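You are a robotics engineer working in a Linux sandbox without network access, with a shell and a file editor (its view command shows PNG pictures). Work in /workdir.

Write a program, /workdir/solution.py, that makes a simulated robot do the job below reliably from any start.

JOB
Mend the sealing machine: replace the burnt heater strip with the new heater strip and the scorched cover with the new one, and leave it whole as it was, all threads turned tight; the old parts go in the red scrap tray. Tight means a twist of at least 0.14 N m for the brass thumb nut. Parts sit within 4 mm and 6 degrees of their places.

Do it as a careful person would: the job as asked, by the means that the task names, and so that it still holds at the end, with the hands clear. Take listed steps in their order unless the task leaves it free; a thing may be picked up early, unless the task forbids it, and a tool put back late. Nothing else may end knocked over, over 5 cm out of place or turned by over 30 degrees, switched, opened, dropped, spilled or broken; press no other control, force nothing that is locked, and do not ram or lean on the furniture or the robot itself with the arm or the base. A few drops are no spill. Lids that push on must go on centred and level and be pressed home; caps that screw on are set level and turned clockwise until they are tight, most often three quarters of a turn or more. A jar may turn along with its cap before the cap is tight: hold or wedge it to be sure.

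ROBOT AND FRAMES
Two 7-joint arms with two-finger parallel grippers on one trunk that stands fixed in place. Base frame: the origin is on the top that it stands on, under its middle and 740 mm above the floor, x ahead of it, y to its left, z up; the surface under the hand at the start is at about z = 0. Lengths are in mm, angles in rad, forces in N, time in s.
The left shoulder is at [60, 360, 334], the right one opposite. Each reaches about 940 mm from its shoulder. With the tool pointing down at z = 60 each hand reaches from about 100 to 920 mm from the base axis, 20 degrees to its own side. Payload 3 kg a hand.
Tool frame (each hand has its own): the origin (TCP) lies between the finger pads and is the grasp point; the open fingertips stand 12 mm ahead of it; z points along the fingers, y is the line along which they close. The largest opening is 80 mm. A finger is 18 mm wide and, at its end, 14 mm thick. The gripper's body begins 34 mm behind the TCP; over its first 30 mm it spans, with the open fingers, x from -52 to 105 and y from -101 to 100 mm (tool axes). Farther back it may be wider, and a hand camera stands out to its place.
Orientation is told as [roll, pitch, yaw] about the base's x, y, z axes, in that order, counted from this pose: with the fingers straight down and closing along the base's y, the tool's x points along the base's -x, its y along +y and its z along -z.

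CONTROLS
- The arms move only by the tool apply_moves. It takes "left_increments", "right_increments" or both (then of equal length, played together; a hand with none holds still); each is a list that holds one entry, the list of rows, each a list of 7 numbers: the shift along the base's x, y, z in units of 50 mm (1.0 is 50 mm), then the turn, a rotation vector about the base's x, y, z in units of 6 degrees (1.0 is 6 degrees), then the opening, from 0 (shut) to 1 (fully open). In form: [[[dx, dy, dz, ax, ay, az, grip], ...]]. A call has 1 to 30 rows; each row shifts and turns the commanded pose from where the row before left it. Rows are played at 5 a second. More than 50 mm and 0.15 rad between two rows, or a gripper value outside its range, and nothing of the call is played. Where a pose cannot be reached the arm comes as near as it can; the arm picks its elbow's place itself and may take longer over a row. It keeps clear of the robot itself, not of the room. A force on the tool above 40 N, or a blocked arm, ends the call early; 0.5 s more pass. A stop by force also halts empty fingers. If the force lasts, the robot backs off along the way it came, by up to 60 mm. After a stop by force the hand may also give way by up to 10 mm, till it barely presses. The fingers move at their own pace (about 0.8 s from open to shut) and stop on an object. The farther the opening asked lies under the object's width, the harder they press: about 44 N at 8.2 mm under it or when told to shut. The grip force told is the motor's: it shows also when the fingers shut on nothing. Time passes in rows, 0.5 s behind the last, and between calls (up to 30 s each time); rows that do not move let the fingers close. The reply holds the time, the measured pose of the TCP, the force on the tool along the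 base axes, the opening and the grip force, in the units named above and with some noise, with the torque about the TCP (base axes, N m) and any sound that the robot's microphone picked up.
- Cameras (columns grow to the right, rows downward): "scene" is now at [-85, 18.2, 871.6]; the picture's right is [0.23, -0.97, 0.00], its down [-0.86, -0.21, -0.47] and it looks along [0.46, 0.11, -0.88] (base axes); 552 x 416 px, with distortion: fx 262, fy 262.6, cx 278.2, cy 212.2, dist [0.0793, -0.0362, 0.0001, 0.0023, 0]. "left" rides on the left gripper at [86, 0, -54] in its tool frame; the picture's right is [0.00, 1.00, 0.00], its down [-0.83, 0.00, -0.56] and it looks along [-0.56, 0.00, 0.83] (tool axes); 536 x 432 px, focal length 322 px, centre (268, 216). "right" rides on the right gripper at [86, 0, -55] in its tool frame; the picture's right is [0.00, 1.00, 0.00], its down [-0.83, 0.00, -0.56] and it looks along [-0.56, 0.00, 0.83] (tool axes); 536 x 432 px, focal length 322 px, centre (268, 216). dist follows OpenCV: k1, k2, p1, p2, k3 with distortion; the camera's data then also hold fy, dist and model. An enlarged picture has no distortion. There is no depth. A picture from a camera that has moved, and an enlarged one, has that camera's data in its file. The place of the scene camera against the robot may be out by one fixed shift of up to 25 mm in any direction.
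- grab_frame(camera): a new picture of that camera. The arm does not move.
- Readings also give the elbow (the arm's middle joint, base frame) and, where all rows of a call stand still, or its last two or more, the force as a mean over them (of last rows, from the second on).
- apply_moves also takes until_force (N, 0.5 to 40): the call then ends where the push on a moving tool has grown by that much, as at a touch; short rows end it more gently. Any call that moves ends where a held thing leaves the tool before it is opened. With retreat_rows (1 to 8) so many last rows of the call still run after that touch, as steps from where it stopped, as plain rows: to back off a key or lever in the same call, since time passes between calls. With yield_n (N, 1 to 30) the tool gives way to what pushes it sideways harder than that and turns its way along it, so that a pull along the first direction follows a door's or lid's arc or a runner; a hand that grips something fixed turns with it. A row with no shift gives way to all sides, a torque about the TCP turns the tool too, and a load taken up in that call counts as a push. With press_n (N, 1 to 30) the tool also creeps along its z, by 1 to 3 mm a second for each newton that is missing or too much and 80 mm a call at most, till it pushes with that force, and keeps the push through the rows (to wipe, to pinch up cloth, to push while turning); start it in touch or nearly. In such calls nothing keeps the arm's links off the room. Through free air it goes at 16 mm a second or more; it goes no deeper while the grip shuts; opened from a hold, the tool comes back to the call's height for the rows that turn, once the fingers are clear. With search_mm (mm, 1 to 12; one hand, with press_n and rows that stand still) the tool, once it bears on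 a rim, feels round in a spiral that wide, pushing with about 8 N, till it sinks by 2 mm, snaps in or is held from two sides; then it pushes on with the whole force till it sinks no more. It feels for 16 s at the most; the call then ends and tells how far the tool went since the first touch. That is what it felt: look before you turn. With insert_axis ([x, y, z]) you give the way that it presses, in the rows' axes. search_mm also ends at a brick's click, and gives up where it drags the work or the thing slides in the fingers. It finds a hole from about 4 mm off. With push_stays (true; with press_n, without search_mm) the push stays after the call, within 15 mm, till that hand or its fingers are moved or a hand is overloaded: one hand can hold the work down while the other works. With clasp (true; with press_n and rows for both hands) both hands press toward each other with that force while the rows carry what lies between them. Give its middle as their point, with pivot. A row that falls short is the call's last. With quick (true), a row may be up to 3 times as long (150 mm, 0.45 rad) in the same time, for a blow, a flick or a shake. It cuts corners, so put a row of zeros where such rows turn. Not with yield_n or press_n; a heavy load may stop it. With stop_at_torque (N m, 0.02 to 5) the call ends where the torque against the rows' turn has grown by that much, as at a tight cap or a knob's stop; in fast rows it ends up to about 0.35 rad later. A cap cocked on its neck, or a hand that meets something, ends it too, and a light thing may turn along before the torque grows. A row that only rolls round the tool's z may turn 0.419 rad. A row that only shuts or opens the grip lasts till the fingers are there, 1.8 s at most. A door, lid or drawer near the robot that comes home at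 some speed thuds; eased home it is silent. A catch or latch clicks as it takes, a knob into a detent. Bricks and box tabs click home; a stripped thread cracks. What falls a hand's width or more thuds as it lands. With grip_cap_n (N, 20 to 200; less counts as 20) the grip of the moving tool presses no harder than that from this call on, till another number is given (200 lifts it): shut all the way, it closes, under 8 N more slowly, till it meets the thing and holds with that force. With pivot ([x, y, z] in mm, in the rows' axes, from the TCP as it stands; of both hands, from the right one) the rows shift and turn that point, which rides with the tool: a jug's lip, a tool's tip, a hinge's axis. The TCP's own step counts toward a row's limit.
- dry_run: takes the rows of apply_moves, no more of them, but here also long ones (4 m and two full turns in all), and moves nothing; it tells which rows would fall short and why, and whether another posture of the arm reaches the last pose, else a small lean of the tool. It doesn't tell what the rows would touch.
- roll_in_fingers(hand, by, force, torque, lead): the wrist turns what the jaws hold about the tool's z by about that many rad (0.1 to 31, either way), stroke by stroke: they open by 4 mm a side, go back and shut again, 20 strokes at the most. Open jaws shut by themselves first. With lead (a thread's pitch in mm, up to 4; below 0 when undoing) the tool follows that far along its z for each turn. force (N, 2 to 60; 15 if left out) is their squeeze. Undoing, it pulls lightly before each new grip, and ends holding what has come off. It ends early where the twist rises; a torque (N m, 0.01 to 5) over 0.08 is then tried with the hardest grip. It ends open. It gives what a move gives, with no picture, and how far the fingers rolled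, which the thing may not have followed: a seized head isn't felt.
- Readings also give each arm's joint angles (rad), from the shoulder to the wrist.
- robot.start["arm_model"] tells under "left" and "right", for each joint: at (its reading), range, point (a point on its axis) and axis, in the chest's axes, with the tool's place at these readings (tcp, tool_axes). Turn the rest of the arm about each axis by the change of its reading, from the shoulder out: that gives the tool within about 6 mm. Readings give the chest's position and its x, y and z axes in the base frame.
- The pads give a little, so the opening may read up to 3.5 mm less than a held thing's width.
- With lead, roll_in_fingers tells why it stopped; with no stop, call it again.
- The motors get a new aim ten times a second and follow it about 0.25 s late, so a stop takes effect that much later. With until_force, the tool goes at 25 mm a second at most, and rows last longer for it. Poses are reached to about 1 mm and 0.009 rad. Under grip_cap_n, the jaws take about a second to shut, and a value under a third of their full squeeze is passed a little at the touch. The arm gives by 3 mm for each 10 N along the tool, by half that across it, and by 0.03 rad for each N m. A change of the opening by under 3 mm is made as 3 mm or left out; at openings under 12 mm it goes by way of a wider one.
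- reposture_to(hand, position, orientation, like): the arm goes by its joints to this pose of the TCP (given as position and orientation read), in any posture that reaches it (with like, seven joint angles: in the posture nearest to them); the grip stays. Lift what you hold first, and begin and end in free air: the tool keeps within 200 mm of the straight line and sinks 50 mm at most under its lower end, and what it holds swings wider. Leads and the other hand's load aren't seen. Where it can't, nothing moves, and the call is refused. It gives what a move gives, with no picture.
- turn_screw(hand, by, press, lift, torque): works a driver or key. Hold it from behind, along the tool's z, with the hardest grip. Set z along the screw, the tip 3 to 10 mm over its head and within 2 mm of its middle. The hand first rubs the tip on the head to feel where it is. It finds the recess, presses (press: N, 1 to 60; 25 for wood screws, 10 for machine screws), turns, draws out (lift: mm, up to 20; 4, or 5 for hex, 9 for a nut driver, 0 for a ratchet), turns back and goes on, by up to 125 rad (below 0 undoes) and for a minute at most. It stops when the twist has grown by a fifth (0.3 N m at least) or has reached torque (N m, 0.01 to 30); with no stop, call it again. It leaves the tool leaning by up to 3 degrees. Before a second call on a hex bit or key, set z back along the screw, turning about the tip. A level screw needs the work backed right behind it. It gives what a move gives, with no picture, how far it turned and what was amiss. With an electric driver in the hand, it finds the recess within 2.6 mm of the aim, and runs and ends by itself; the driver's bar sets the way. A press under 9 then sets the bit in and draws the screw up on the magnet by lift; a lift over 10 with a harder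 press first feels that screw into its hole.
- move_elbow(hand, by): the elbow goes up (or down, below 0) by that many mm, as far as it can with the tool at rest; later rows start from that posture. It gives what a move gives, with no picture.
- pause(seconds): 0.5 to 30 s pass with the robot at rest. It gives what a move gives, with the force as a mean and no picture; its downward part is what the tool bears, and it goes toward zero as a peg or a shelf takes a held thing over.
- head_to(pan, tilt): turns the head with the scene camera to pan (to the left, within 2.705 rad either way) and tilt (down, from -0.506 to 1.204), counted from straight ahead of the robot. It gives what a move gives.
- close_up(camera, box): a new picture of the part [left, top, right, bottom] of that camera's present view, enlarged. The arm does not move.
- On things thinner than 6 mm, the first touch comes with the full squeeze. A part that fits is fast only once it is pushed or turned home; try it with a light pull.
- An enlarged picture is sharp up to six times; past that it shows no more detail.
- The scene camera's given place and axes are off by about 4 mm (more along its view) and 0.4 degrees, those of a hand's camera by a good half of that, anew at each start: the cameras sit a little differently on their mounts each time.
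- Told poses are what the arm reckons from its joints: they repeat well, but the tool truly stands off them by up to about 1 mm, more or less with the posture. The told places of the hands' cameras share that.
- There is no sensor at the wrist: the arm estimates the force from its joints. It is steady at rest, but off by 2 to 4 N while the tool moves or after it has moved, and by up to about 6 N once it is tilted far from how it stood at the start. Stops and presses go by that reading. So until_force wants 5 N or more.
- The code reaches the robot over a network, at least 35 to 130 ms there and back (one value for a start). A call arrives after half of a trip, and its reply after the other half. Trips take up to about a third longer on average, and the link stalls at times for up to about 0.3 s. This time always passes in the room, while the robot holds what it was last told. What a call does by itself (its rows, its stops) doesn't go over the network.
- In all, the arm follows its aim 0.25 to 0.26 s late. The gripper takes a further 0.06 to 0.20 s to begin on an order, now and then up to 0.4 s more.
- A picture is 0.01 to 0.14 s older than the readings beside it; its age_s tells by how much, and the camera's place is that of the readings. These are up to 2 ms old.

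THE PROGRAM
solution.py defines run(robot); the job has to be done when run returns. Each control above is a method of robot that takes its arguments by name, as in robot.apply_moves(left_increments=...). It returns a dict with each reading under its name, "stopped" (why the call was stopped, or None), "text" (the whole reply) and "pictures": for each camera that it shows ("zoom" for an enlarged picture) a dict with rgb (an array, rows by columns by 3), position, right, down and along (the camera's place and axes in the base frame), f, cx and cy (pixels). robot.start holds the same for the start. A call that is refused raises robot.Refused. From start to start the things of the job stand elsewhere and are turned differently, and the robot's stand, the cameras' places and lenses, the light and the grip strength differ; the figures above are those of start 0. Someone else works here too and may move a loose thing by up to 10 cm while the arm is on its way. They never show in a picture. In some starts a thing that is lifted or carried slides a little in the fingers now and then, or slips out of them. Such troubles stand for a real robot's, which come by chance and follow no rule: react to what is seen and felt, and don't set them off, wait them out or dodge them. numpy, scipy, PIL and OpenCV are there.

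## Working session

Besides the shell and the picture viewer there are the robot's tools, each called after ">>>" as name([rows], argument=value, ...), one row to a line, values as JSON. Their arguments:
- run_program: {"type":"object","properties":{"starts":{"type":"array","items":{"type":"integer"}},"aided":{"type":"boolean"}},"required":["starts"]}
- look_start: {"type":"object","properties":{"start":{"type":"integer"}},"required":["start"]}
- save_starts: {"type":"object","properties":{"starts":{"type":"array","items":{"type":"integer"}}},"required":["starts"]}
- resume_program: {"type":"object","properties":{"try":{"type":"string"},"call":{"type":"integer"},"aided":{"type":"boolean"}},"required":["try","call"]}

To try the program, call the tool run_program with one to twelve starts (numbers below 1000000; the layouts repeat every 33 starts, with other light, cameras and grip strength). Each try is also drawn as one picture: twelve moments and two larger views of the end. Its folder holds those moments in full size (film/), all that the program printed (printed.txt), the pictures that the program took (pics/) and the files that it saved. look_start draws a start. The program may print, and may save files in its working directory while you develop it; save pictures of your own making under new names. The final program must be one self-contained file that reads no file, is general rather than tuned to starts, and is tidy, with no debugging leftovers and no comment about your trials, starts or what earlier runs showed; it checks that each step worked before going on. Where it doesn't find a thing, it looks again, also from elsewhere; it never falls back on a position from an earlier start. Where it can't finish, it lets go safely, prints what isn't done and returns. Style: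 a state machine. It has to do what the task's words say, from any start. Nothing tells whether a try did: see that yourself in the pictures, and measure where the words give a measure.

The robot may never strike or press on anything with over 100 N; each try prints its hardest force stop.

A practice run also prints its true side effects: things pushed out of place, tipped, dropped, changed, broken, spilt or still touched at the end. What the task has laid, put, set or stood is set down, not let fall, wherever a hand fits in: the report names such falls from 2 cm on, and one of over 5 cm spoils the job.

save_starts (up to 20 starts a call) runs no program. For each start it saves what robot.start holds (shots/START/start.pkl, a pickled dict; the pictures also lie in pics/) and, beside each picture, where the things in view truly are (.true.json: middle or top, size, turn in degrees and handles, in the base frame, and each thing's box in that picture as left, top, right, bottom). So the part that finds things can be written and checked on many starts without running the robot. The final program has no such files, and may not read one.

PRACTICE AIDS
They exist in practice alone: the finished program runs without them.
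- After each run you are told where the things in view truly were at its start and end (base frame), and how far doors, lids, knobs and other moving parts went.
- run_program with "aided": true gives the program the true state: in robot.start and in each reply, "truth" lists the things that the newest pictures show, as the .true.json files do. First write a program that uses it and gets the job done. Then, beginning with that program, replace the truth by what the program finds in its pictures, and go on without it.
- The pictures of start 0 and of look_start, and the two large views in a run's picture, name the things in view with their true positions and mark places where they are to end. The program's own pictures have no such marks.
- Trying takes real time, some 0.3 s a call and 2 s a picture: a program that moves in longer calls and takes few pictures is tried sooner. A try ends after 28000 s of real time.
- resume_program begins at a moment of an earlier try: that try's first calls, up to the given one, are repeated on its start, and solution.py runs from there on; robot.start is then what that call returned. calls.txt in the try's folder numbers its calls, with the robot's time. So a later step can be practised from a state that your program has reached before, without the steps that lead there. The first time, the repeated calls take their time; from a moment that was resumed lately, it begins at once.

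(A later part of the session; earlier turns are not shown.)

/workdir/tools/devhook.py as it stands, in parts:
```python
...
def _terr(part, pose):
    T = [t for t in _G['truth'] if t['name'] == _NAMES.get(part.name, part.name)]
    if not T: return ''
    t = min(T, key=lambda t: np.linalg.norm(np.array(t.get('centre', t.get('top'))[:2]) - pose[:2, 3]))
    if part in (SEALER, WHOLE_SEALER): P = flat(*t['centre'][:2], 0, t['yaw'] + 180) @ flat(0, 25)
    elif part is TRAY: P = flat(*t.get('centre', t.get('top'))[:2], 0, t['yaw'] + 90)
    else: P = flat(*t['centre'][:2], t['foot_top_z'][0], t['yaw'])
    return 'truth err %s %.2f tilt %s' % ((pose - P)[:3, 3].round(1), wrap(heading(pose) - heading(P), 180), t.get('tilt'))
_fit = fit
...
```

View /workdir/pics/m.png

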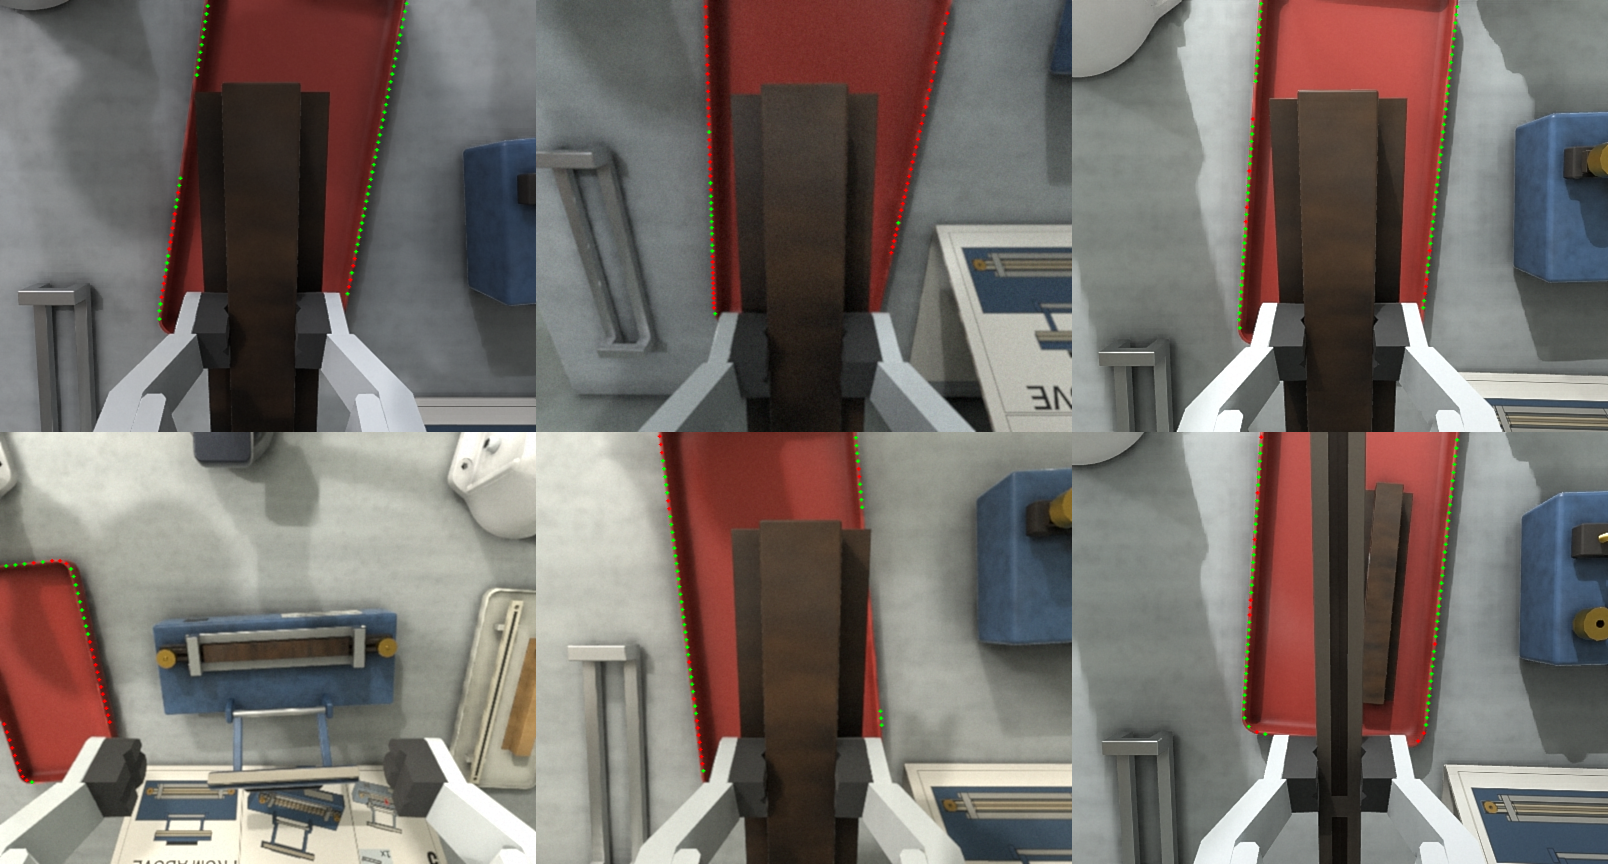

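View /workdir/pics/m.png

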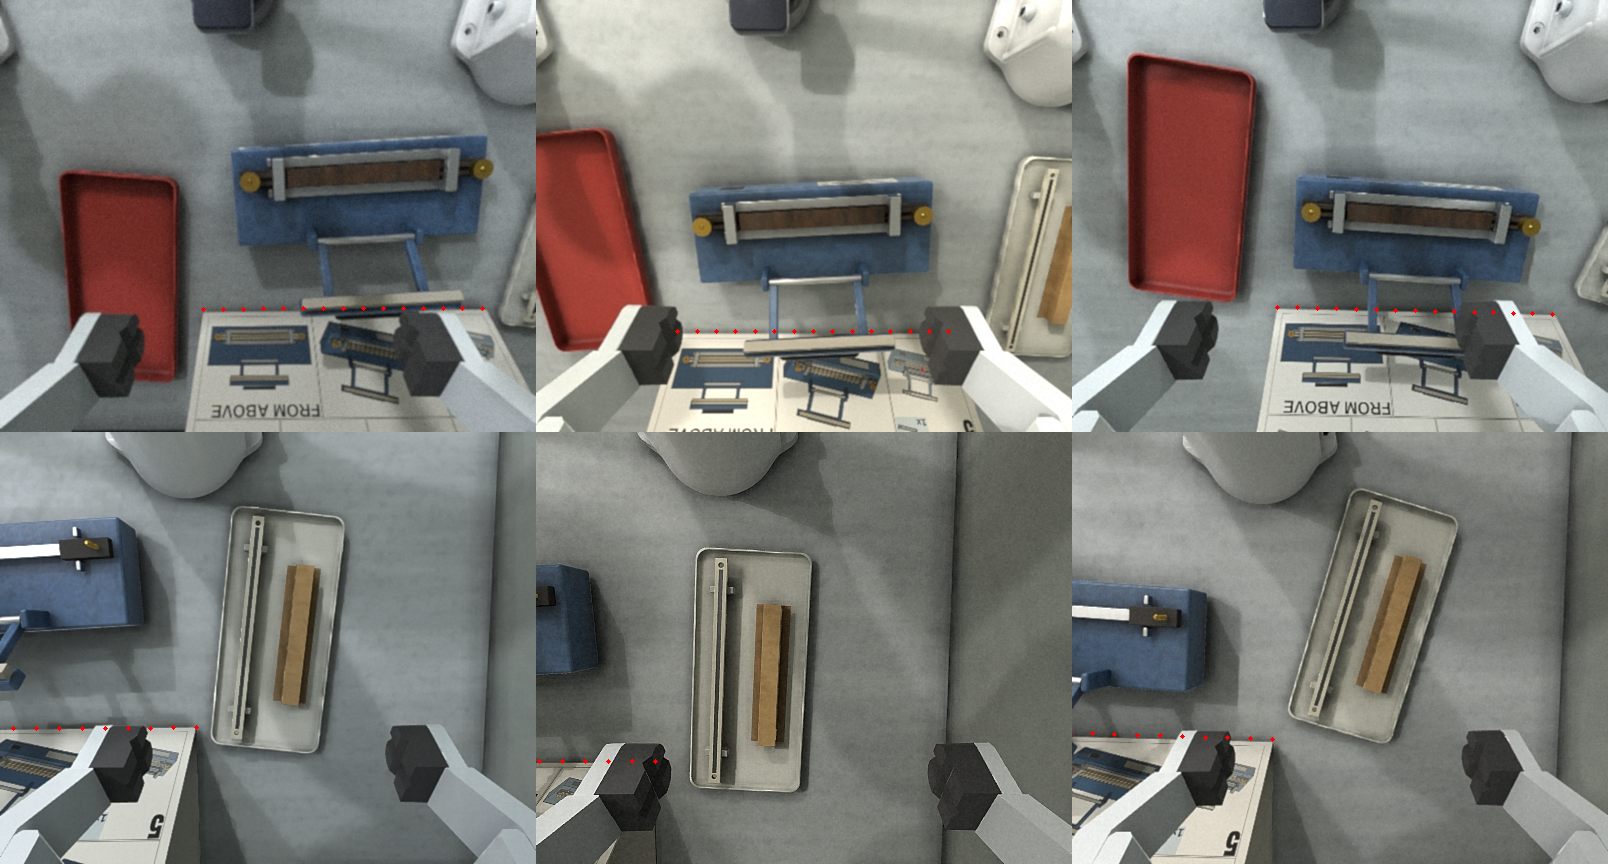

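>>> run_program(starts=[3,30,7,24,23,32,0,31], aided=true)

```text
start 3: the program ran to its end; ended at 14 s after 14 calls; force stops 0; side effects: none; picture: runs/028_start3/film.png
truly, at the start (base frame, mm): bar sealer middle [236.0, 151.0, 44.0], turned -87.0 degrees; new heater strip middle [295.0, 435.0, 21.0], turned -6.0 degrees; new cover middle [302.0, 496.0, 15.0], turned -6.0 degrees; clip frame middle [212.0, 149.0, 66.0], turned -87.0 degrees; brass thumb nut middle [204.0, 277.0, 74.0], turned -87.0 degrees; brass thumb nut middle [219.0, 21.0, 74.0], turned -87.0 degrees; burnt heater strip middle [212.0, 149.0, 65.0], turned -87.0 degrees; scorched cover middle [212.0, 149.0, 61.0], turned -87.0 degrees; red scrap tray top [372.0, -163.0, 6.0], turned -95.0 degrees; sealer leaflet middle [519.0, 156.0, 133.0], turned -90.0 degrees; spares tray middle [299.0, 471.0, 9.0], turned -96.0 degrees; bar sealer arm middle [333.0, 156.0, 122.0], turned to 135.0 degrees (shut 0.0, open 135.0)
truly, at the end (base frame, mm): bar sealer middle [236.0, 151.0, 44.0], turned -87.0 degrees; new heater strip middle [295.0, 435.0, 21.0], turned -6.0 degrees; new cover middle [302.0, 496.0, 15.0], turned -6.0 degrees; clip frame middle [212.0, 149.0, 66.0], turned -87.0 degrees; brass thumb nut middle [204.0, 277.0, 74.0], turned -87.0 degrees; brass thumb nut middle [219.0, 21.0, 74.0], turned -87.0 degrees; burnt heater strip middle [212.0, 149.0, 65.0], turned -87.0 degrees; scorched cover middle [212.0, 149.0, 61.0], turned -87.0 degrees; red scrap tray top [372.0, -163.0, 6.0], turned -95.0 degrees; sealer leaflet middle [519.0, 156.0, 133.0], turned -90.0 degrees; spares tray middle [299.0, 471.0, 9.0], turned -96.0 degrees; bar sealer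 arm middle [333.0, 156.0, 122.0], turned to 135.0 degrees (shut 0.0, open 135.0)
truly, parts that move: bar sealer arm turns from 0 (shut) to 135 (open) degrees: 135 at the start, 135 to 135 on the way, 135 at the end
find_sealer: the right hand finds no way.
find_sealer: the right hand finds no way.
find_sealer: the right hand finds no way.
find_sealer: the right hand finds no way.
find_sealer: the right hand finds no way.
find_sealer: the right hand finds no way.
Not done: find sealer, find leaflet, find tray, frame off, old cover out, right nut off, left nut off, old strip out, find spares, new strip on, left nut on, left nut tight, right nut on, right nut tight, new cover on, frame on, frame home, inspect, hands clear
t 14.3

start 30: the program ran to its end; ended at 1024 s after 552 calls; force stops 0; side effects: none; picture: runs/028_start30/film.png
truly, at the start (base frame, mm): bar sealer middle [229.0, 156.0, 44.0], turned -89.0 degrees; new heater strip middle [272.0, 458.0, 21.0], turned 5.0 degrees; new cover middle [267.0, 520.0, 15.0], turned 5.0 degrees; clip frame middle [204.0, 156.0, 66.0], turned -89.0 degrees; brass thumb nut middle [201.0, 284.0, 74.0], turned -89.0 degrees; brass thumb nut middle [207.0, 28.0, 74.0], turned -89.0 degrees; burnt heater strip middle [204.0, 156.0, 65.0], turned -89.0 degrees; scorched cover middle [204.0, 156.0, 61.0], turned -89.0 degrees; red scrap tray top [203.0, -136.0, 6.0], turned -95.0 degrees; sealer leaflet middle [487.0, 155.0, 133.0], turned -92.0 degrees; bar sealer arm middle [326.0, 159.0, 122.0], turned to 135.0 degrees (shut 0.0, open 135.0); spares tray middle [269.0, 494.0, 9.0], turned -85.0 degrees
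truly, at the end (base frame, mm): bar sealer middle [228.0, 156.0, 44.0], turned -89.0 degrees; new heater strip middle [203.0, 154.0, 64.0], turned -89.0 degrees; new cover middle [204.0, 154.0, 61.0], turned -88.0 degrees; clip frame middle [203.0, 155.0, 66.0], turned -88.0 degrees; brass thumb nut middle [200.0, 283.0, 74.0], turned 30.0 degrees; brass thumb nut middle [207.0, 27.0, 74.0], turned 49.0 degrees; burnt heater strip middle [208.0, -160.0, 9.0], turned 175.0 degrees; scorched cover middle [205.0, -111.0, 15.0], turned 175.0 degrees; red scrap tray top [203.0, -136.0, 6.0], turned -95.0 degrees; red scrap tray middle [203.0, -136.0, 12.0], turned -95.0 degrees; sealer leaflet middle [487.0, 155.0, 133.0], turned -92.0 degrees
truly, parts that move: bar sealer arm turns from 0 (shut) to 135 (open) degrees: 135 at the start, 135 to 135 on the way, 135 at the end
The sealer is mended.
t 1024.1

start 7: the program ran to its end; ended at 544 s after 295 calls; force stops 0; side effects: none; picture: runs/028_start7/film.png
truly, at the start (base frame, mm): bar sealer middle [272.0, 152.0, 44.0], turned -91.0 degrees; new heater strip middle [361.0, 442.0, 21.0], turned -6.0 degrees; new cover middle [367.0, 504.0, 15.0], turned -6.0 degrees; clip frame middle [247.0, 152.0, 66.0], turned -91.0 degrees; brass thumb nut middle [248.0, 280.0, 74.0], turned -91.0 degrees; brass thumb nut middle [246.0, 24.0, 74.0], turned -91.0 degrees; burnt heater strip middle [247.0, 152.0, 65.0], turned -91.0 degrees; scorched cover middle [247.0, 152.0, 61.0], turned -91.0 degrees; red scrap tray top [246.0, -129.0, 6.0], turned -82.0 degrees; sealer leaflet middle [552.0, 154.0, 133.0], turned -89.0 degrees; bar sealer arm middle [369.0, 151.0, 122.0], turned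 to 135.0 degrees (shut 0.0, open 135.0); spares tray middle [364.0, 478.0, 9.0], turned -96.0 degrees
truly, at the end (base frame, mm): bar sealer middle [272.0, 152.0, 44.0], turned -91.0 degrees; new heater strip middle [250.0, 145.0, 65.0], turned -85.0 degrees; new cover middle [367.0, 504.0, 15.0], turned -6.0 degrees; clip frame middle [461.0, -285.0, 12.0], turned -180.0 degrees; brass thumb nut middle [286.0, 67.0, 59.0], turned 150.0 degrees; burnt heater strip middle [252.0, -160.0, 9.0], turned -172.0 degrees; scorched cover middle [242.0, -103.0, 15.0], turned -172.0 degrees; red scrap tray top [246.0, -129.0, 6.0], turned -82.0 degrees; bar sealer arm middle [369.0, 151.0, 122.0], turned to 135.0 degrees (shut 0.0, open 135.0); sealer leaflet middle [552.0, 154.0, 133.0], turned -89.0 degrees; red scrap tray middle [246.0, -129.0, 12.0], turned -82.0 degrees; spares tray middle [364.0, 478.0, 9.0], turned -96.0 degrees
truly, parts that move: bar sealer arm turns from 0 (shut) to 135 (open) degrees: 135 at the start, 135 to 135 on the way, 135 at the end
new_strip_on: the new strip has left the fingers.
new_strip_on: the new strip does not come free.
new_strip_on: the new strip does not come free.
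new_strip_on: the new strip does not come free.
new_strip_on: the new strip does not come free.
new_strip_on: the new strip does not come free.
Not done: new strip on, left nut on, left nut tight, right nut on, right nut tight, new cover on, frame on, frame home, inspect, hands clear
t 543.5

start 24: the program ran to its end; ended at 1003 s after 368 calls; force stops 0; side effects: none; picture: runs/028_start24/film.png
truly, at the start (base frame, mm): bar sealer middle [225.0, 91.0, 44.0], turned -90.0 degrees; new heater strip middle [309.0, 404.0, 21.0], turned -2.0 degrees; new cover middle [312.0, 466.0, 15.0], turned -2.0 degrees; clip frame middle [200.0, 91.0, 66.0], turned -90.0 degrees; brass thumb nut middle [201.0, 219.0, 74.0], turned -90.0 degrees; brass thumb nut middle [200.0, -37.0, 74.0], turned -90.0 degrees; burnt heater strip middle [200.0, 91.0, 65.0], turned -90.0 degrees; scorched cover middle [200.0, 91.0, 61.0], turned -90.0 degrees; red scrap tray top [289.0, -214.0, 6.0], turned -90.0 degrees; sealer leaflet middle [455.0, 102.0, 133.0], turned -92.0 degrees; bar sealer arm middle [322.0, 91.0, 122.0], turned to 135.0 degrees (shut 0.0, open 135.0); spares tray middle [311.0, 440.0, 9.0], turned -92.0 degrees; red scrap tray middle [289.0, -214.0, 12.0], turned -90.0 degrees
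truly, at the end (base frame, mm): bar sealer middle [271.0, 71.0, 44.0], turned -71.0 degrees; new heater strip middle [309.0, 404.0, 21.0], turned -2.0 degrees; new cover middle [312.0, 466.0, 15.0], turned -2.0 degrees; clip frame middle [460.0, -375.0, 12.0], turned 180.0 degrees; brass thumb nut middle [310.0, -3.0, 59.0], turned 15.0 degrees; brass thumb nut middle [342.0, -42.0, 59.0], turned 171.0 degrees; burnt heater strip middle [254.0, -187.0, 41.0], turned -97.0 degrees; scorched cover middle [289.0, -187.0, 15.0], turned 179.0 degrees; red scrap tray top [289.0, -214.0, 6.0], turned -90.0 degrees; bar sealer arm middle [362.0, 103.0, 122.0], turned to 135.0 degrees (shut 0.0, open 135.0); sealer leaflet middle [470.0, 107.0, 133.0], turned -89.0 degrees; red scrap tray middle [289.0, -214.0, 12.0], turned -90.0 degrees
truly, parts that move: bar sealer arm turns from 0 (shut) to 135 (open) degrees: 135 at the start, 135 to 135 on the way, 135 at the end
old_strip_out: the burnt strip has left the fingers.
retrieve: the burnt strip is nowhere to be seen.
retrieve: the burnt strip is nowhere to be seen.
retrieve: the burnt strip is nowhere to be seen.
retrieve: the burnt strip is nowhere to be seen.
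retrieve: the burnt strip is nowhere to be seen.
retrieve: the burnt strip is nowhere to be seen.
Not done: old strip out, find spares, new strip on, left nut on, left nut tight, right nut on, right nut tight, new cover on, frame on, frame home, inspect, hands clear
t 1003.0

start 23: the program ran to its end; ended at 1028 s after 552 calls; force stops 0; side effects: none; picture: runs/028_start23/film.png
truly, at the start (base frame, mm): bar sealer middle [284.0, 67.0, 44.0], turned -90.0 degrees; new heater strip middle [271.0, 401.0, 21.0], turned -6.0 degrees; new cover middle [277.0, 462.0, 15.0], turned -6.0 degrees; clip frame middle [259.0, 67.0, 66.0], turned -90.0 degrees; brass thumb nut middle [259.0, 195.0, 74.0], turned -90.0 degrees; brass thumb nut middle [259.0, -61.0, 74.0], turned -90.0 degrees; burnt heater strip middle [259.0, 67.0, 65.0], turned -90.0 degrees; scorched cover middle [259.0, 67.0, 61.0], turned -90.0 degrees; red scrap tray top [315.0, -217.0, 6.0], turned -87.0 degrees; bar sealer arm middle [381.0, 67.0, 122.0], turned to 135.0 degrees (shut 0.0, open 135.0); sealer leaflet middle [557.0, 110.0, 133.0], turned -89.0 degrees; spares tray middle [275.0, 437.0, 9.0], turned -96.0 degrees
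truly, at the end (base frame, mm): bar sealer middle [283.0, 65.0, 44.0], turned -90.0 degrees; new heater strip middle [258.0, 65.0, 64.0], turned -90.0 degrees; new cover middle [258.0, 64.0, 61.0], turned -90.0 degrees; clip frame middle [258.0, 65.0, 66.0], turned -90.0 degrees; brass thumb nut middle [258.0, 193.0, 74.0], turned -105.0 degrees; brass thumb nut middle [257.0, -63.0, 74.0], turned 133.0 degrees; burnt heater strip middle [315.0, -248.0, 9.0], turned -177.0 degrees; scorched cover middle [313.0, -192.0, 15.0], turned -177.0 degrees; red scrap tray top [315.0, -217.0, 6.0], turned -87.0 degrees; red scrap tray middle [315.0, -217.0, 12.0], turned -87.0 degrees; bar sealer arm middle [380.0, 65.0, 122.0], turned to 135.0 degrees (shut 0.0, open 135.0)
truly, parts that move: bar sealer arm turns from 0 (shut) to 135 (open) degrees: 135 at the start, 135 to 135 on the way, 135 at the end
frame_off: the clip frame has left the fingers.
frame_on: the clip frame has left the fingers.
The sealer is mended.
t 1027.8

start 32: the program ran to its end; ended at 894 s after 475 calls; force stops 1, the hardest at 40 N; side effects: none; picture: runs/028_start32/film.png
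truly, at the start (base frame, mm): bar sealer middle [220.0, 58.0, 44.0], turned -90.0 degrees; new cover middle [282.0, 422.0, 15.0], turned 2.0 degrees; clip frame middle [195.0, 58.0, 66.0], turned -90.0 degrees; scorched cover middle [195.0, 58.0, 61.0], turned -90.0 degrees; red scrap tray top [299.0, -262.0, 6.0], turned -85.0 degrees; sealer leaflet middle [529.0, 58.0, 133.0], turned -89.0 degrees; bar sealer arm middle [317.0, 58.0, 122.0], turned to 135.0 degrees (shut 0.0, open 135.0); spares tray middle [283.0, 396.0, 9.0], turned -88.0 degrees
truly, at the end (base frame, mm): bar sealer middle [219.0, 55.0, 44.0], turned -90.0 degrees; new heater strip middle [194.0, 56.0, 64.0], turned -90.0 degrees; new cover middle [194.0, 55.0, 61.0], turned -90.0 degrees; clip frame middle [194.0, 56.0, 66.0], turned -90.0 degrees; brass thumb nut middle [193.0, -72.0, 74.0], turned -72.0 degrees; burnt heater strip middle [300.0, -293.0, 9.0], turned -175.0 degrees; scorched cover middle [298.0, -236.0, 15.0], turned -175.0 degrees; red scrap tray top [299.0, -262.0, 6.0], turned -85.0 degrees; red scrap tray middle [299.0, -262.0, 12.0], turned -85.0 degrees; bar sealer arm middle [316.0, 55.0, 122.0], turned to 135.0 degrees (shut 0.0, open 135.0); sealer leaflet middle [529.0, 58.0, 133.0], turned -89.0 degrees
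truly, parts that move: bar sealer arm turns from 0 (shut) to 135 (open) degrees: 135 at the start, 135 to 135 on the way, 135 at the end
right_nut_on: the hand was stopped while turning the right nut.
The sealer is mended.
t 893.5

start 0: the program ran to its end; ended at 14 s after 14 calls; force stops 0; side effects: none; picture: runs/028_start0/film.png
truly, at the start (base frame, mm): bar sealer middle [286.0, 144.0, 44.0], turned -87.0 degrees; new heater strip middle [255.0, 448.0, 21.0], turned -3.0 degrees; new cover middle [258.0, 510.0, 15.0], turned -3.0 degrees; clip frame middle [261.0, 142.0, 66.0], turned -87.0 degrees; brass thumb nut middle [253.0, 270.0, 74.0], turned -87.0 degrees; brass thumb nut middle [268.0, 14.0, 74.0], turned -87.0 degrees; burnt heater strip middle [261.0, 142.0, 65.0], turned -87.0 degrees; scorched cover middle [261.0, 142.0, 61.0], turned -87.0 degrees; red scrap tray top [281.0, -158.0, 6.0], turned -92.0 degrees; sealer leaflet middle [543.0, 155.0, 133.0], turned -87.0 degrees; bar sealer arm middle [382.0, 149.0, 122.0], turned to 135.0 degrees (shut 0.0, open 135.0); spares tray middle [256.0, 484.0, 9.0], turned -93.0 degrees
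truly, at the end (base frame, mm): bar sealer middle [286.0, 144.0, 44.0], turned -87.0 degrees; new heater strip middle [255.0, 448.0, 21.0], turned -3.0 degrees; new cover middle [258.0, 510.0, 15.0], turned -3.0 degrees; clip frame middle [261.0, 142.0, 66.0], turned -87.0 degrees; brass thumb nut middle [253.0, 270.0, 74.0], turned -87.0 degrees; brass thumb nut middle [268.0, 14.0, 74.0], turned -87.0 degrees; burnt heater strip middle [261.0, 142.0, 65.0], turned -87.0 degrees; scorched cover middle [261.0, 142.0, 61.0], turned -87.0 degrees; red scrap tray top [281.0, -158.0, 6.0], turned -92.0 degrees; sealer leaflet middle [543.0, 155.0, 133.0], turned -87.0 degrees; bar sealer arm middle [382.0, 149.0, 122.0], turned to 135.0 degrees (shut 0.0, open 135.0); spares tray middle [256.0, 484.0, 9.0], turned -93.0 degrees
truly, parts that move: bar sealer arm turns from 0 (shut) to 135 (open) degrees: 135 at the start, 135 to 135 on the way, 135 at the end
find_sealer: the right hand finds no way.
find_sealer: the right hand finds no way.
find_sealer: the right hand finds no way.
find_sealer: the right hand finds no way.
find_sealer: the right hand finds no way.
find_sealer: the right hand finds no way.
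Not done: find sealer, find leaflet, find tray, frame off, old cover out, right nut off, left nut off, old strip out, find spares, new strip on, left nut on, left nut tight, right nut on, right nut tight, new cover on, frame on, frame home, inspect, hands clear
t 14.1

start 31: the program ran to its end; ended at 15 s after 14 calls; force stops 0; side effects: none; picture: runs/028_start31/film.png
truly, at the start (base frame, mm): bar sealer middle [289.0, 54.0, 44.0], turned -87.0 degrees; new heater strip middle [345.0, 359.0, 21.0], turned -3.0 degrees; new cover middle [348.0, 421.0, 15.0], turned -3.0 degrees; clip frame middle [264.0, 53.0, 66.0], turned -87.0 degrees; brass thumb nut middle [257.0, 180.0, 74.0], turned -87.0 degrees; brass thumb nut middle [271.0, -75.0, 74.0], turned -87.0 degrees; burnt heater strip middle [264.0, 53.0, 65.0], turned -87.0 degrees; scorched cover middle [264.0, 53.0, 61.0], turned -87.0 degrees; red scrap tray top [320.0, -263.0, 6.0], turned -84.0 degrees; sealer leaflet middle [560.0, 58.0, 133.0], turned -90.0 degrees; bar sealer arm middle [386.0, 59.0, 122.0], turned to 135.0 degrees (shut 0.0, open 135.0); spares tray middle [347.0, 395.0, 9.0], turned -93.0 degrees
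truly, at the end (base frame, mm): bar sealer middle [289.0, 54.0, 44.0], turned -87.0 degrees; new heater strip middle [345.0, 359.0, 21.0], turned -3.0 degrees; new cover middle [348.0, 421.0, 15.0], turned -3.0 degrees; clip frame middle [264.0, 53.0, 66.0], turned -87.0 degrees; brass thumb nut middle [257.0, 180.0, 74.0], turned -87.0 degrees; brass thumb nut middle [271.0, -75.0, 74.0], turned -87.0 degrees; burnt heater strip middle [264.0, 53.0, 65.0], turned -87.0 degrees; scorched cover middle [264.0, 53.0, 61.0], turned -87.0 degrees; red scrap tray top [320.0, -263.0, 6.0], turned -84.0 degrees; sealer leaflet middle [560.0, 58.0, 133.0], turned -90.0 degrees; bar sealer arm middle [386.0, 59.0, 122.0], turned to 135.0 degrees (shut 0.0, open 135.0); spares tray middle [347.0, 395.0, 9.0], turned -93.0 degrees
truly, parts that move: bar sealer arm turns from 0 (shut) to 135 (open) degrees: 135 at the start, 135 to 135 on the way, 135 at the end
find_sealer: the right hand finds no way.
find_sealer: the right hand finds no way.
find_sealer: the right hand finds no way.
find_sealer: the right hand finds no way.
find_sealer: the right hand finds no way.
find_sealer: the right hand finds no way.
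Not done: find sealer, find leaflet, find tray, frame off, old cover out, right nut off, left nut off, old strip out, find spares, new strip on, left nut on, left nut tight, right nut on, right nut tight, new cover on, frame on, frame home, inspect, hands clear
t 14.5
```

View /workdir/runs/028_start24/film.png

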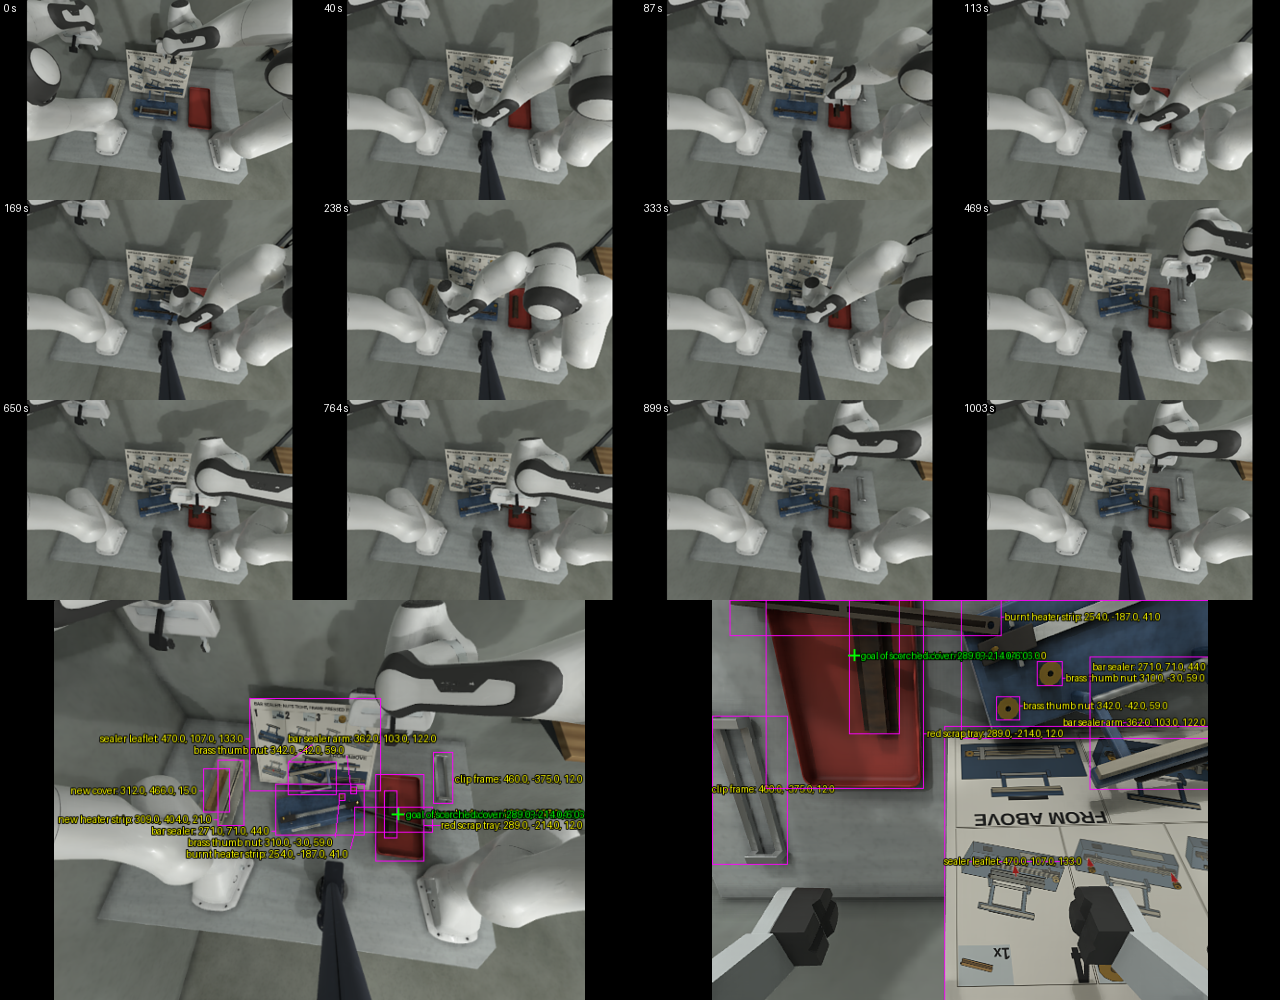

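```bash
cd /workdir/runs; sed -n '/STATE old_strip_out/,/STATE retrieve/p' 028_start24/log.txt | cut -c1-210 | sed 's/truth err/TE/'; echo; sed -n '/STATE new_strip_on call 193/,/STATE new_strip_on call 235/p' 028_start7/log.txt | cut -c1-200 | sed 's/truth err/TE/' | grep -v "fit new strip pic .3[56]" | tail -42
```

```text
== STATE old_strip_out call 166 t 341.3
  < route right   -> z152 (200.5 95.3 148.3 | -180.0 -22.0 -90.06) [0.1s]
  #168 345.9 R apply n19 [200.6, 94.2, 148.1] [90.2 22.   0.2] F [2.3, -0.6, -1.8] Tz 0.01 w 28.2 q [ 1.4 -0.1 -0.2]   
  < hover right burnt strip   -> (-27.0 0.0 7.5 | 180.0 -22.0 180.00) [0.1s]
    fit sealer pic [26] d (0.3 0.3 -0.8 | -0.0 -0.0 0.12) s0.95 n72 sp [0.11 0.09 0.2 ] TE [ 0.2 -0.3 -0.8] 0.06 tilt 0
  < spot right sealer -> 0.7 [0.1s]
  #170 347.2 R apply n3 [200.4, 74.6, 99.2] [90.2 22.   0.2] F [1.8, -0.6, -2.3] Tz 0.07 w 28.2 q [ 1.4 -0.1 -0.2]   
    fit sealer pic [27] d (0.3 -0.3 0.1 | 0.0 -0.0 -0.23) s0.93 n70 sp [0.08 0.09 0.14] TE [ 0.4 -0.   0.1] -0.18 tilt 0
  < spot right sealer -> 0.99 [0.1s]
  #172 348.6 R apply n4 [200.5, 74.7, 99.0] [90.2 22.   0.2] F [1.7, -0.3, -1.1] Tz 0.03 w 28.2 q [ 1.4 -0.1 -0.2]   
  #173 350.0 R apply n4 [200.3, 76.3, 99.7] [89.7 21.9 -0.2] F [1.5, -1.4, -0.4] Tz 0.13 w 28.2 q [ 1.4 -0.1 -0.2]   
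  #174 354.3 R apply n19 [200.4, 64.3, 69.6] [89.7 21.9 -0.2] F [1.2, 1.7, 0.5] Tz 0.05 w 28.2 q [ 1.3 -0.1 -0.2] {'until_force': 8.0}  
    fit sealer pic [28] d (0.3 -0.2 -0.4 | 0.0 0.0 0.14) s0.94 n65 sp [0.06 0.09 0.11] TE [ 0.6  0.2 -0.4] -0.04 tilt 0
  < spot right sealer -> 0.65 [0.1s]
  < close_in right burnt strip  -> True [0.2s]
  #176 355.6 R apply n2 [200.4, 64.3, 69.5] [89.7 21.9 -0.2] F [1.0, 1.7, 0.4] Tz 0.06 w 13.3 q [ 1.3 -0.1 -0.2]   
  < close_on right burnt strip -> True [0.0s]
  #177 359.9 R apply n19 [200.4, 64.5, 92.4] [89.7 21.9 -0.2] F [1.3, -0.7, -3.4] Tz 0.12 w 13.3 q [ 1.3 -0.1 -0.2] {'until_force': 12.0}  
  #178 360.9 R apply n2 [200.5, 64.1, 102.2] [89.7 21.9 -0.2] F [1.9, -0.8, -2.9] Tz -0.03 w 13.3 q [ 1.3 -0.1 -0.2]   
  < route right   -> z103 (262.2 -244.5 52.5 | 180.0 -21.9 179.70) [0.1s]
  #180 365.7 R apply n26 [245.6, -226.0, 55.0] [12.8 22.1  0.1] F [-0.6, 0.6, -1.7] Tz 0.03 w 0.0 q [ 0.9 -0.3  0.1]  stopped in row 22 (right hand): the held thing left the tool; the commanded pose is now th 
PRINT old_strip_out: the burnt strip has left the fingers.
== STATE retrieve call 180 t 365.7

== STATE new_strip_on call 221 t 440.7
  < route left   -> None [0.0s]
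  < route left   -> z323 (252.7 139.8 148.3 | 180.0 -22.0 95.41) [0.1s]
  #223 452.2 L apply n18 [252.0, 139.6, 147.4] [-84.6  22.1  -0.1] F [-0.6, 1.5, 0.0] Tz 0.12 w 27.7 q [ 0.6  0.4 -0.4]   
  < hover left new strip   -> (-27.0 0.0 7.5 | 180.0 -22.0 180.00) [0.2s]
    fit new strip pic [40] d (0.0 -1.1 0.4 | 0.0 -0.0 -0.06) s0.83 n68 sp [4.   0.04 0.64] TE [ 0.1 -0.5  0.4] 0.34 tilt 0
    fit new strip pic [40] d (0.0 0.2 0.5 | 0.0 -0.0 -0.06) s0.84 n68 sp [4.   0.04 0.64] TE [-0.   1.   0.5] 0.35 tilt 0
    fit new strip pic [40] d (-0.8 0.4 0.4 | 0.0 -0.0 -0.06) s0.69 n64 sp [1.01 0.04 0.63] TE [-1.3 14.4  0.4] 0.35 tilt 0
    fit new strip pic [40] d (0.0 0.2 0.2 | -0.0 -0.0 -0.09) s0.77 n60 sp [4.   0.05 0.64] TE [4.2 6.6 0.2] 0.32 tilt 0
    fit new strip pic [40] d (-0.1 0.1 0.2 | -0.0 0.0 -0.08) s0.69 n59 sp [3.74 0.05 0.65] TE [ 5.5 -7.3  0.2] 0.32 tilt 0
    fit new strip pic [40] d (-1.9 0.1 0.4 | 0.0 0.0 -0.06) s0.68 n63 sp [0.62 0.05 0.64] TE [  1.1 -11.1   0.4] 0.34 tilt 0
    fit new strip pic [40] d (-2.4 -4.3 0.4 | 0.0 -0.0 -0.06) s0.76 n66 sp [1.02 0.04 0.63] TE [-1.9 21.2  0.4] 0.35 tilt 0
  < spot left new strip -> 1.23 [0.5s]
  #225 453.9 L apply n3 [249.6, 159.5, 98.0] [-84.5  22.1  -0.1] F [-0.1, 0.1, -2.2] Tz 0.08 w 27.7 q [ 0.5  0.4 -0.3]   
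    fit new strip pic [41] d (0.0 0.3 0.5 | 0.0 0.0 0.03) s0.85 n69 sp [4.   0.05 0.53] TE [ 0.4 -0.5  0.5] 0.38 tilt 0
    fit new strip pic [41] d (-0.0 0.1 0.5 | 0.0 -0.0 0.03) s0.85 n69 sp [4.   0.04 0.53] TE [-5.3 61.1  0.5] 0.37 tilt 0
    fit new strip pic [41] d (-0.0 0.2 0.5 | 0.0 0.0 0.03) s0.85 n69 sp [4.   0.05 0.53] TE [0.3 0.9 0.5] 0.37 tilt 0
    fit new strip pic [41] d (-0.0 0.1 0.5 | 0.0 -0.0 0.03) s0.85 n69 sp [4.   0.04 0.53] TE [-6.8 76.5  0.5] 0.37 tilt 0
    fit new strip pic [41] d (-0.0 0.1 0.5 | 0.0 0.0 0.03) s0.85 n69 sp [4.   0.04 0.53] TE [-1.1 16.3  0.5] 0.38 tilt 0
    fit new strip pic [41] d (-0.0 0.1 0.5 | 0.0 0.0 0.03) s0.84 n69 sp [4.   0.03 0.53] TE [-2.6 31.7  0.5] 0.38 tilt 0
    fit new strip pic [41] d (-0.0 0.2 0.5 | 0.0 -0.0 0.03) s0.85 n69 sp [4.   0.03 0.53] TE [-3.9 45.7  0.5] 0.38 tilt 0
  < spot left new strip -> 0.4 [0.6s]
  #227 455.9 L apply n4 [249.6, 159.2, 98.5] [-84.5  22.1  -0.1] F [0.7, 0.0, 0.9] Tz 0.15 w 27.7 q [ 0.5  0.4 -0.3]   
  #228 460.2 L apply n19 [248.6, 171.6, 68.7] [-84.5  22.1  -0.1] F [-0.2, -0.2, 0.3] Tz 0.24 w 27.7 q [ 0.5  0.4 -0.2] {'until_force': 8.0}  
    fit new strip pic [42] d (0.0 -0.2 0.6 | -0.0 0.0 0.01) s0.86 n71 sp [4.   0.05 0.39] TE [ 0.3 -0.5  0.6] 0.38 tilt 0
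    fit new strip pic [42] d (0.0 -0.1 0.6 | -0.0 -0.0 0.01) s0.86 n71 sp [4.   0.05 0.39] TE [-10.8 117.1   0.6] 0.38 tilt 0
    fit new strip pic [42] d (0.0 -0.1 0.6 | -0.0 0.0 0.01) s0.86 n71 sp [4.   0.03 0.39] TE [-8.  87.7  0.6] 0.38 tilt 0
    fit new strip pic [42] d (0.0 -0.0 0.6 | -0.0 0.0 0.01) s0.86 n71 sp [4.   0.06 0.4 ] TE [ 0.4 -1.9  0.6] 0.38 tilt 0
    fit new strip pic [42] d (0.0 -0.0 0.6 | -0.0 0.0 0.01) s0.86 n71 sp [4.   0.03 0.4 ] TE [-6.6 72.3  0.6] 0.38 tilt 0
    fit new strip pic [42] d (0.0 -0.1 0.6 | -0.0 0.0 0.01) s0.86 n71 sp [4.   0.03 0.39] TE [-3.8 42.9  0.6] 0.38 tilt 0
    fit new strip pic [42] d (0.0 -0.0 0.6 | -0.0 0.0 0.01) s0.86 n71 sp [4.   0.04 0.39] TE [-2.4 27.5  0.6] 0.39 tilt 0
  < spot left new strip -> 0.2 [0.5s]
  < close_in left new strip  -> True [1.6s]
  #230 462.2 L apply n2 [247.7, 171.3, 68.4] [-85.3  22.1  -0.1] F [-3.3, -0.2, 2.0] Tz -0.14 w 13.7 q [ 0.5  0.4 -0.2]   
  < close_on left new strip -> True [0.0s]
  #231 463.5 L apply n19 [247.7, 171.3, 68.4] [-85.7  22.1  -0.1] F [0.7, 0.8, 0.4] Tz -0.11 w 13.7 q [ 0.5  0.4 -0.2] {'until_force': 12.0} stopped in row 4 (left hand): the force on the tool changed
  #232 464.6 L apply n2 [247.7, 171.3, 68.4] [-85.5  22.   -0.1] F [1.6, -0.2, 1.2] Tz 0.06 w 13.7 q [ 0.5  0.4 -0.2] {'until_force': 8} stopped in row 2 (left hand): the force on the tool changed by 
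  #233 465.8 L apply n2 [247.7, 171.3, 68.4] [-85.   22.   -0.1] F [2.0, -0.3, 1.5] Tz 0.3 w 27.7 q [ 0.5  0.4 -0.2]   
  #234 466.9 L apply n3 [248.6, 163.9, 86.9] [-85.   22.   -0.1] F [-0.4, -0.3, -1.1] Tz 0.1 w 27.7 q [ 0.5  0.4 -0.3]   
  #235 468.1 L apply n3 [250.0, 140.4, 147.3] [-85.   22.   -0.1] F [-0.1, -0.5, 0.8] Tz 0.12 w 27.7 q [ 0.6  0.4 -0.4]   
PRINT new_strip_on: the new strip does not come free.
== STATE new_strip_on call 235 t 468.1
```

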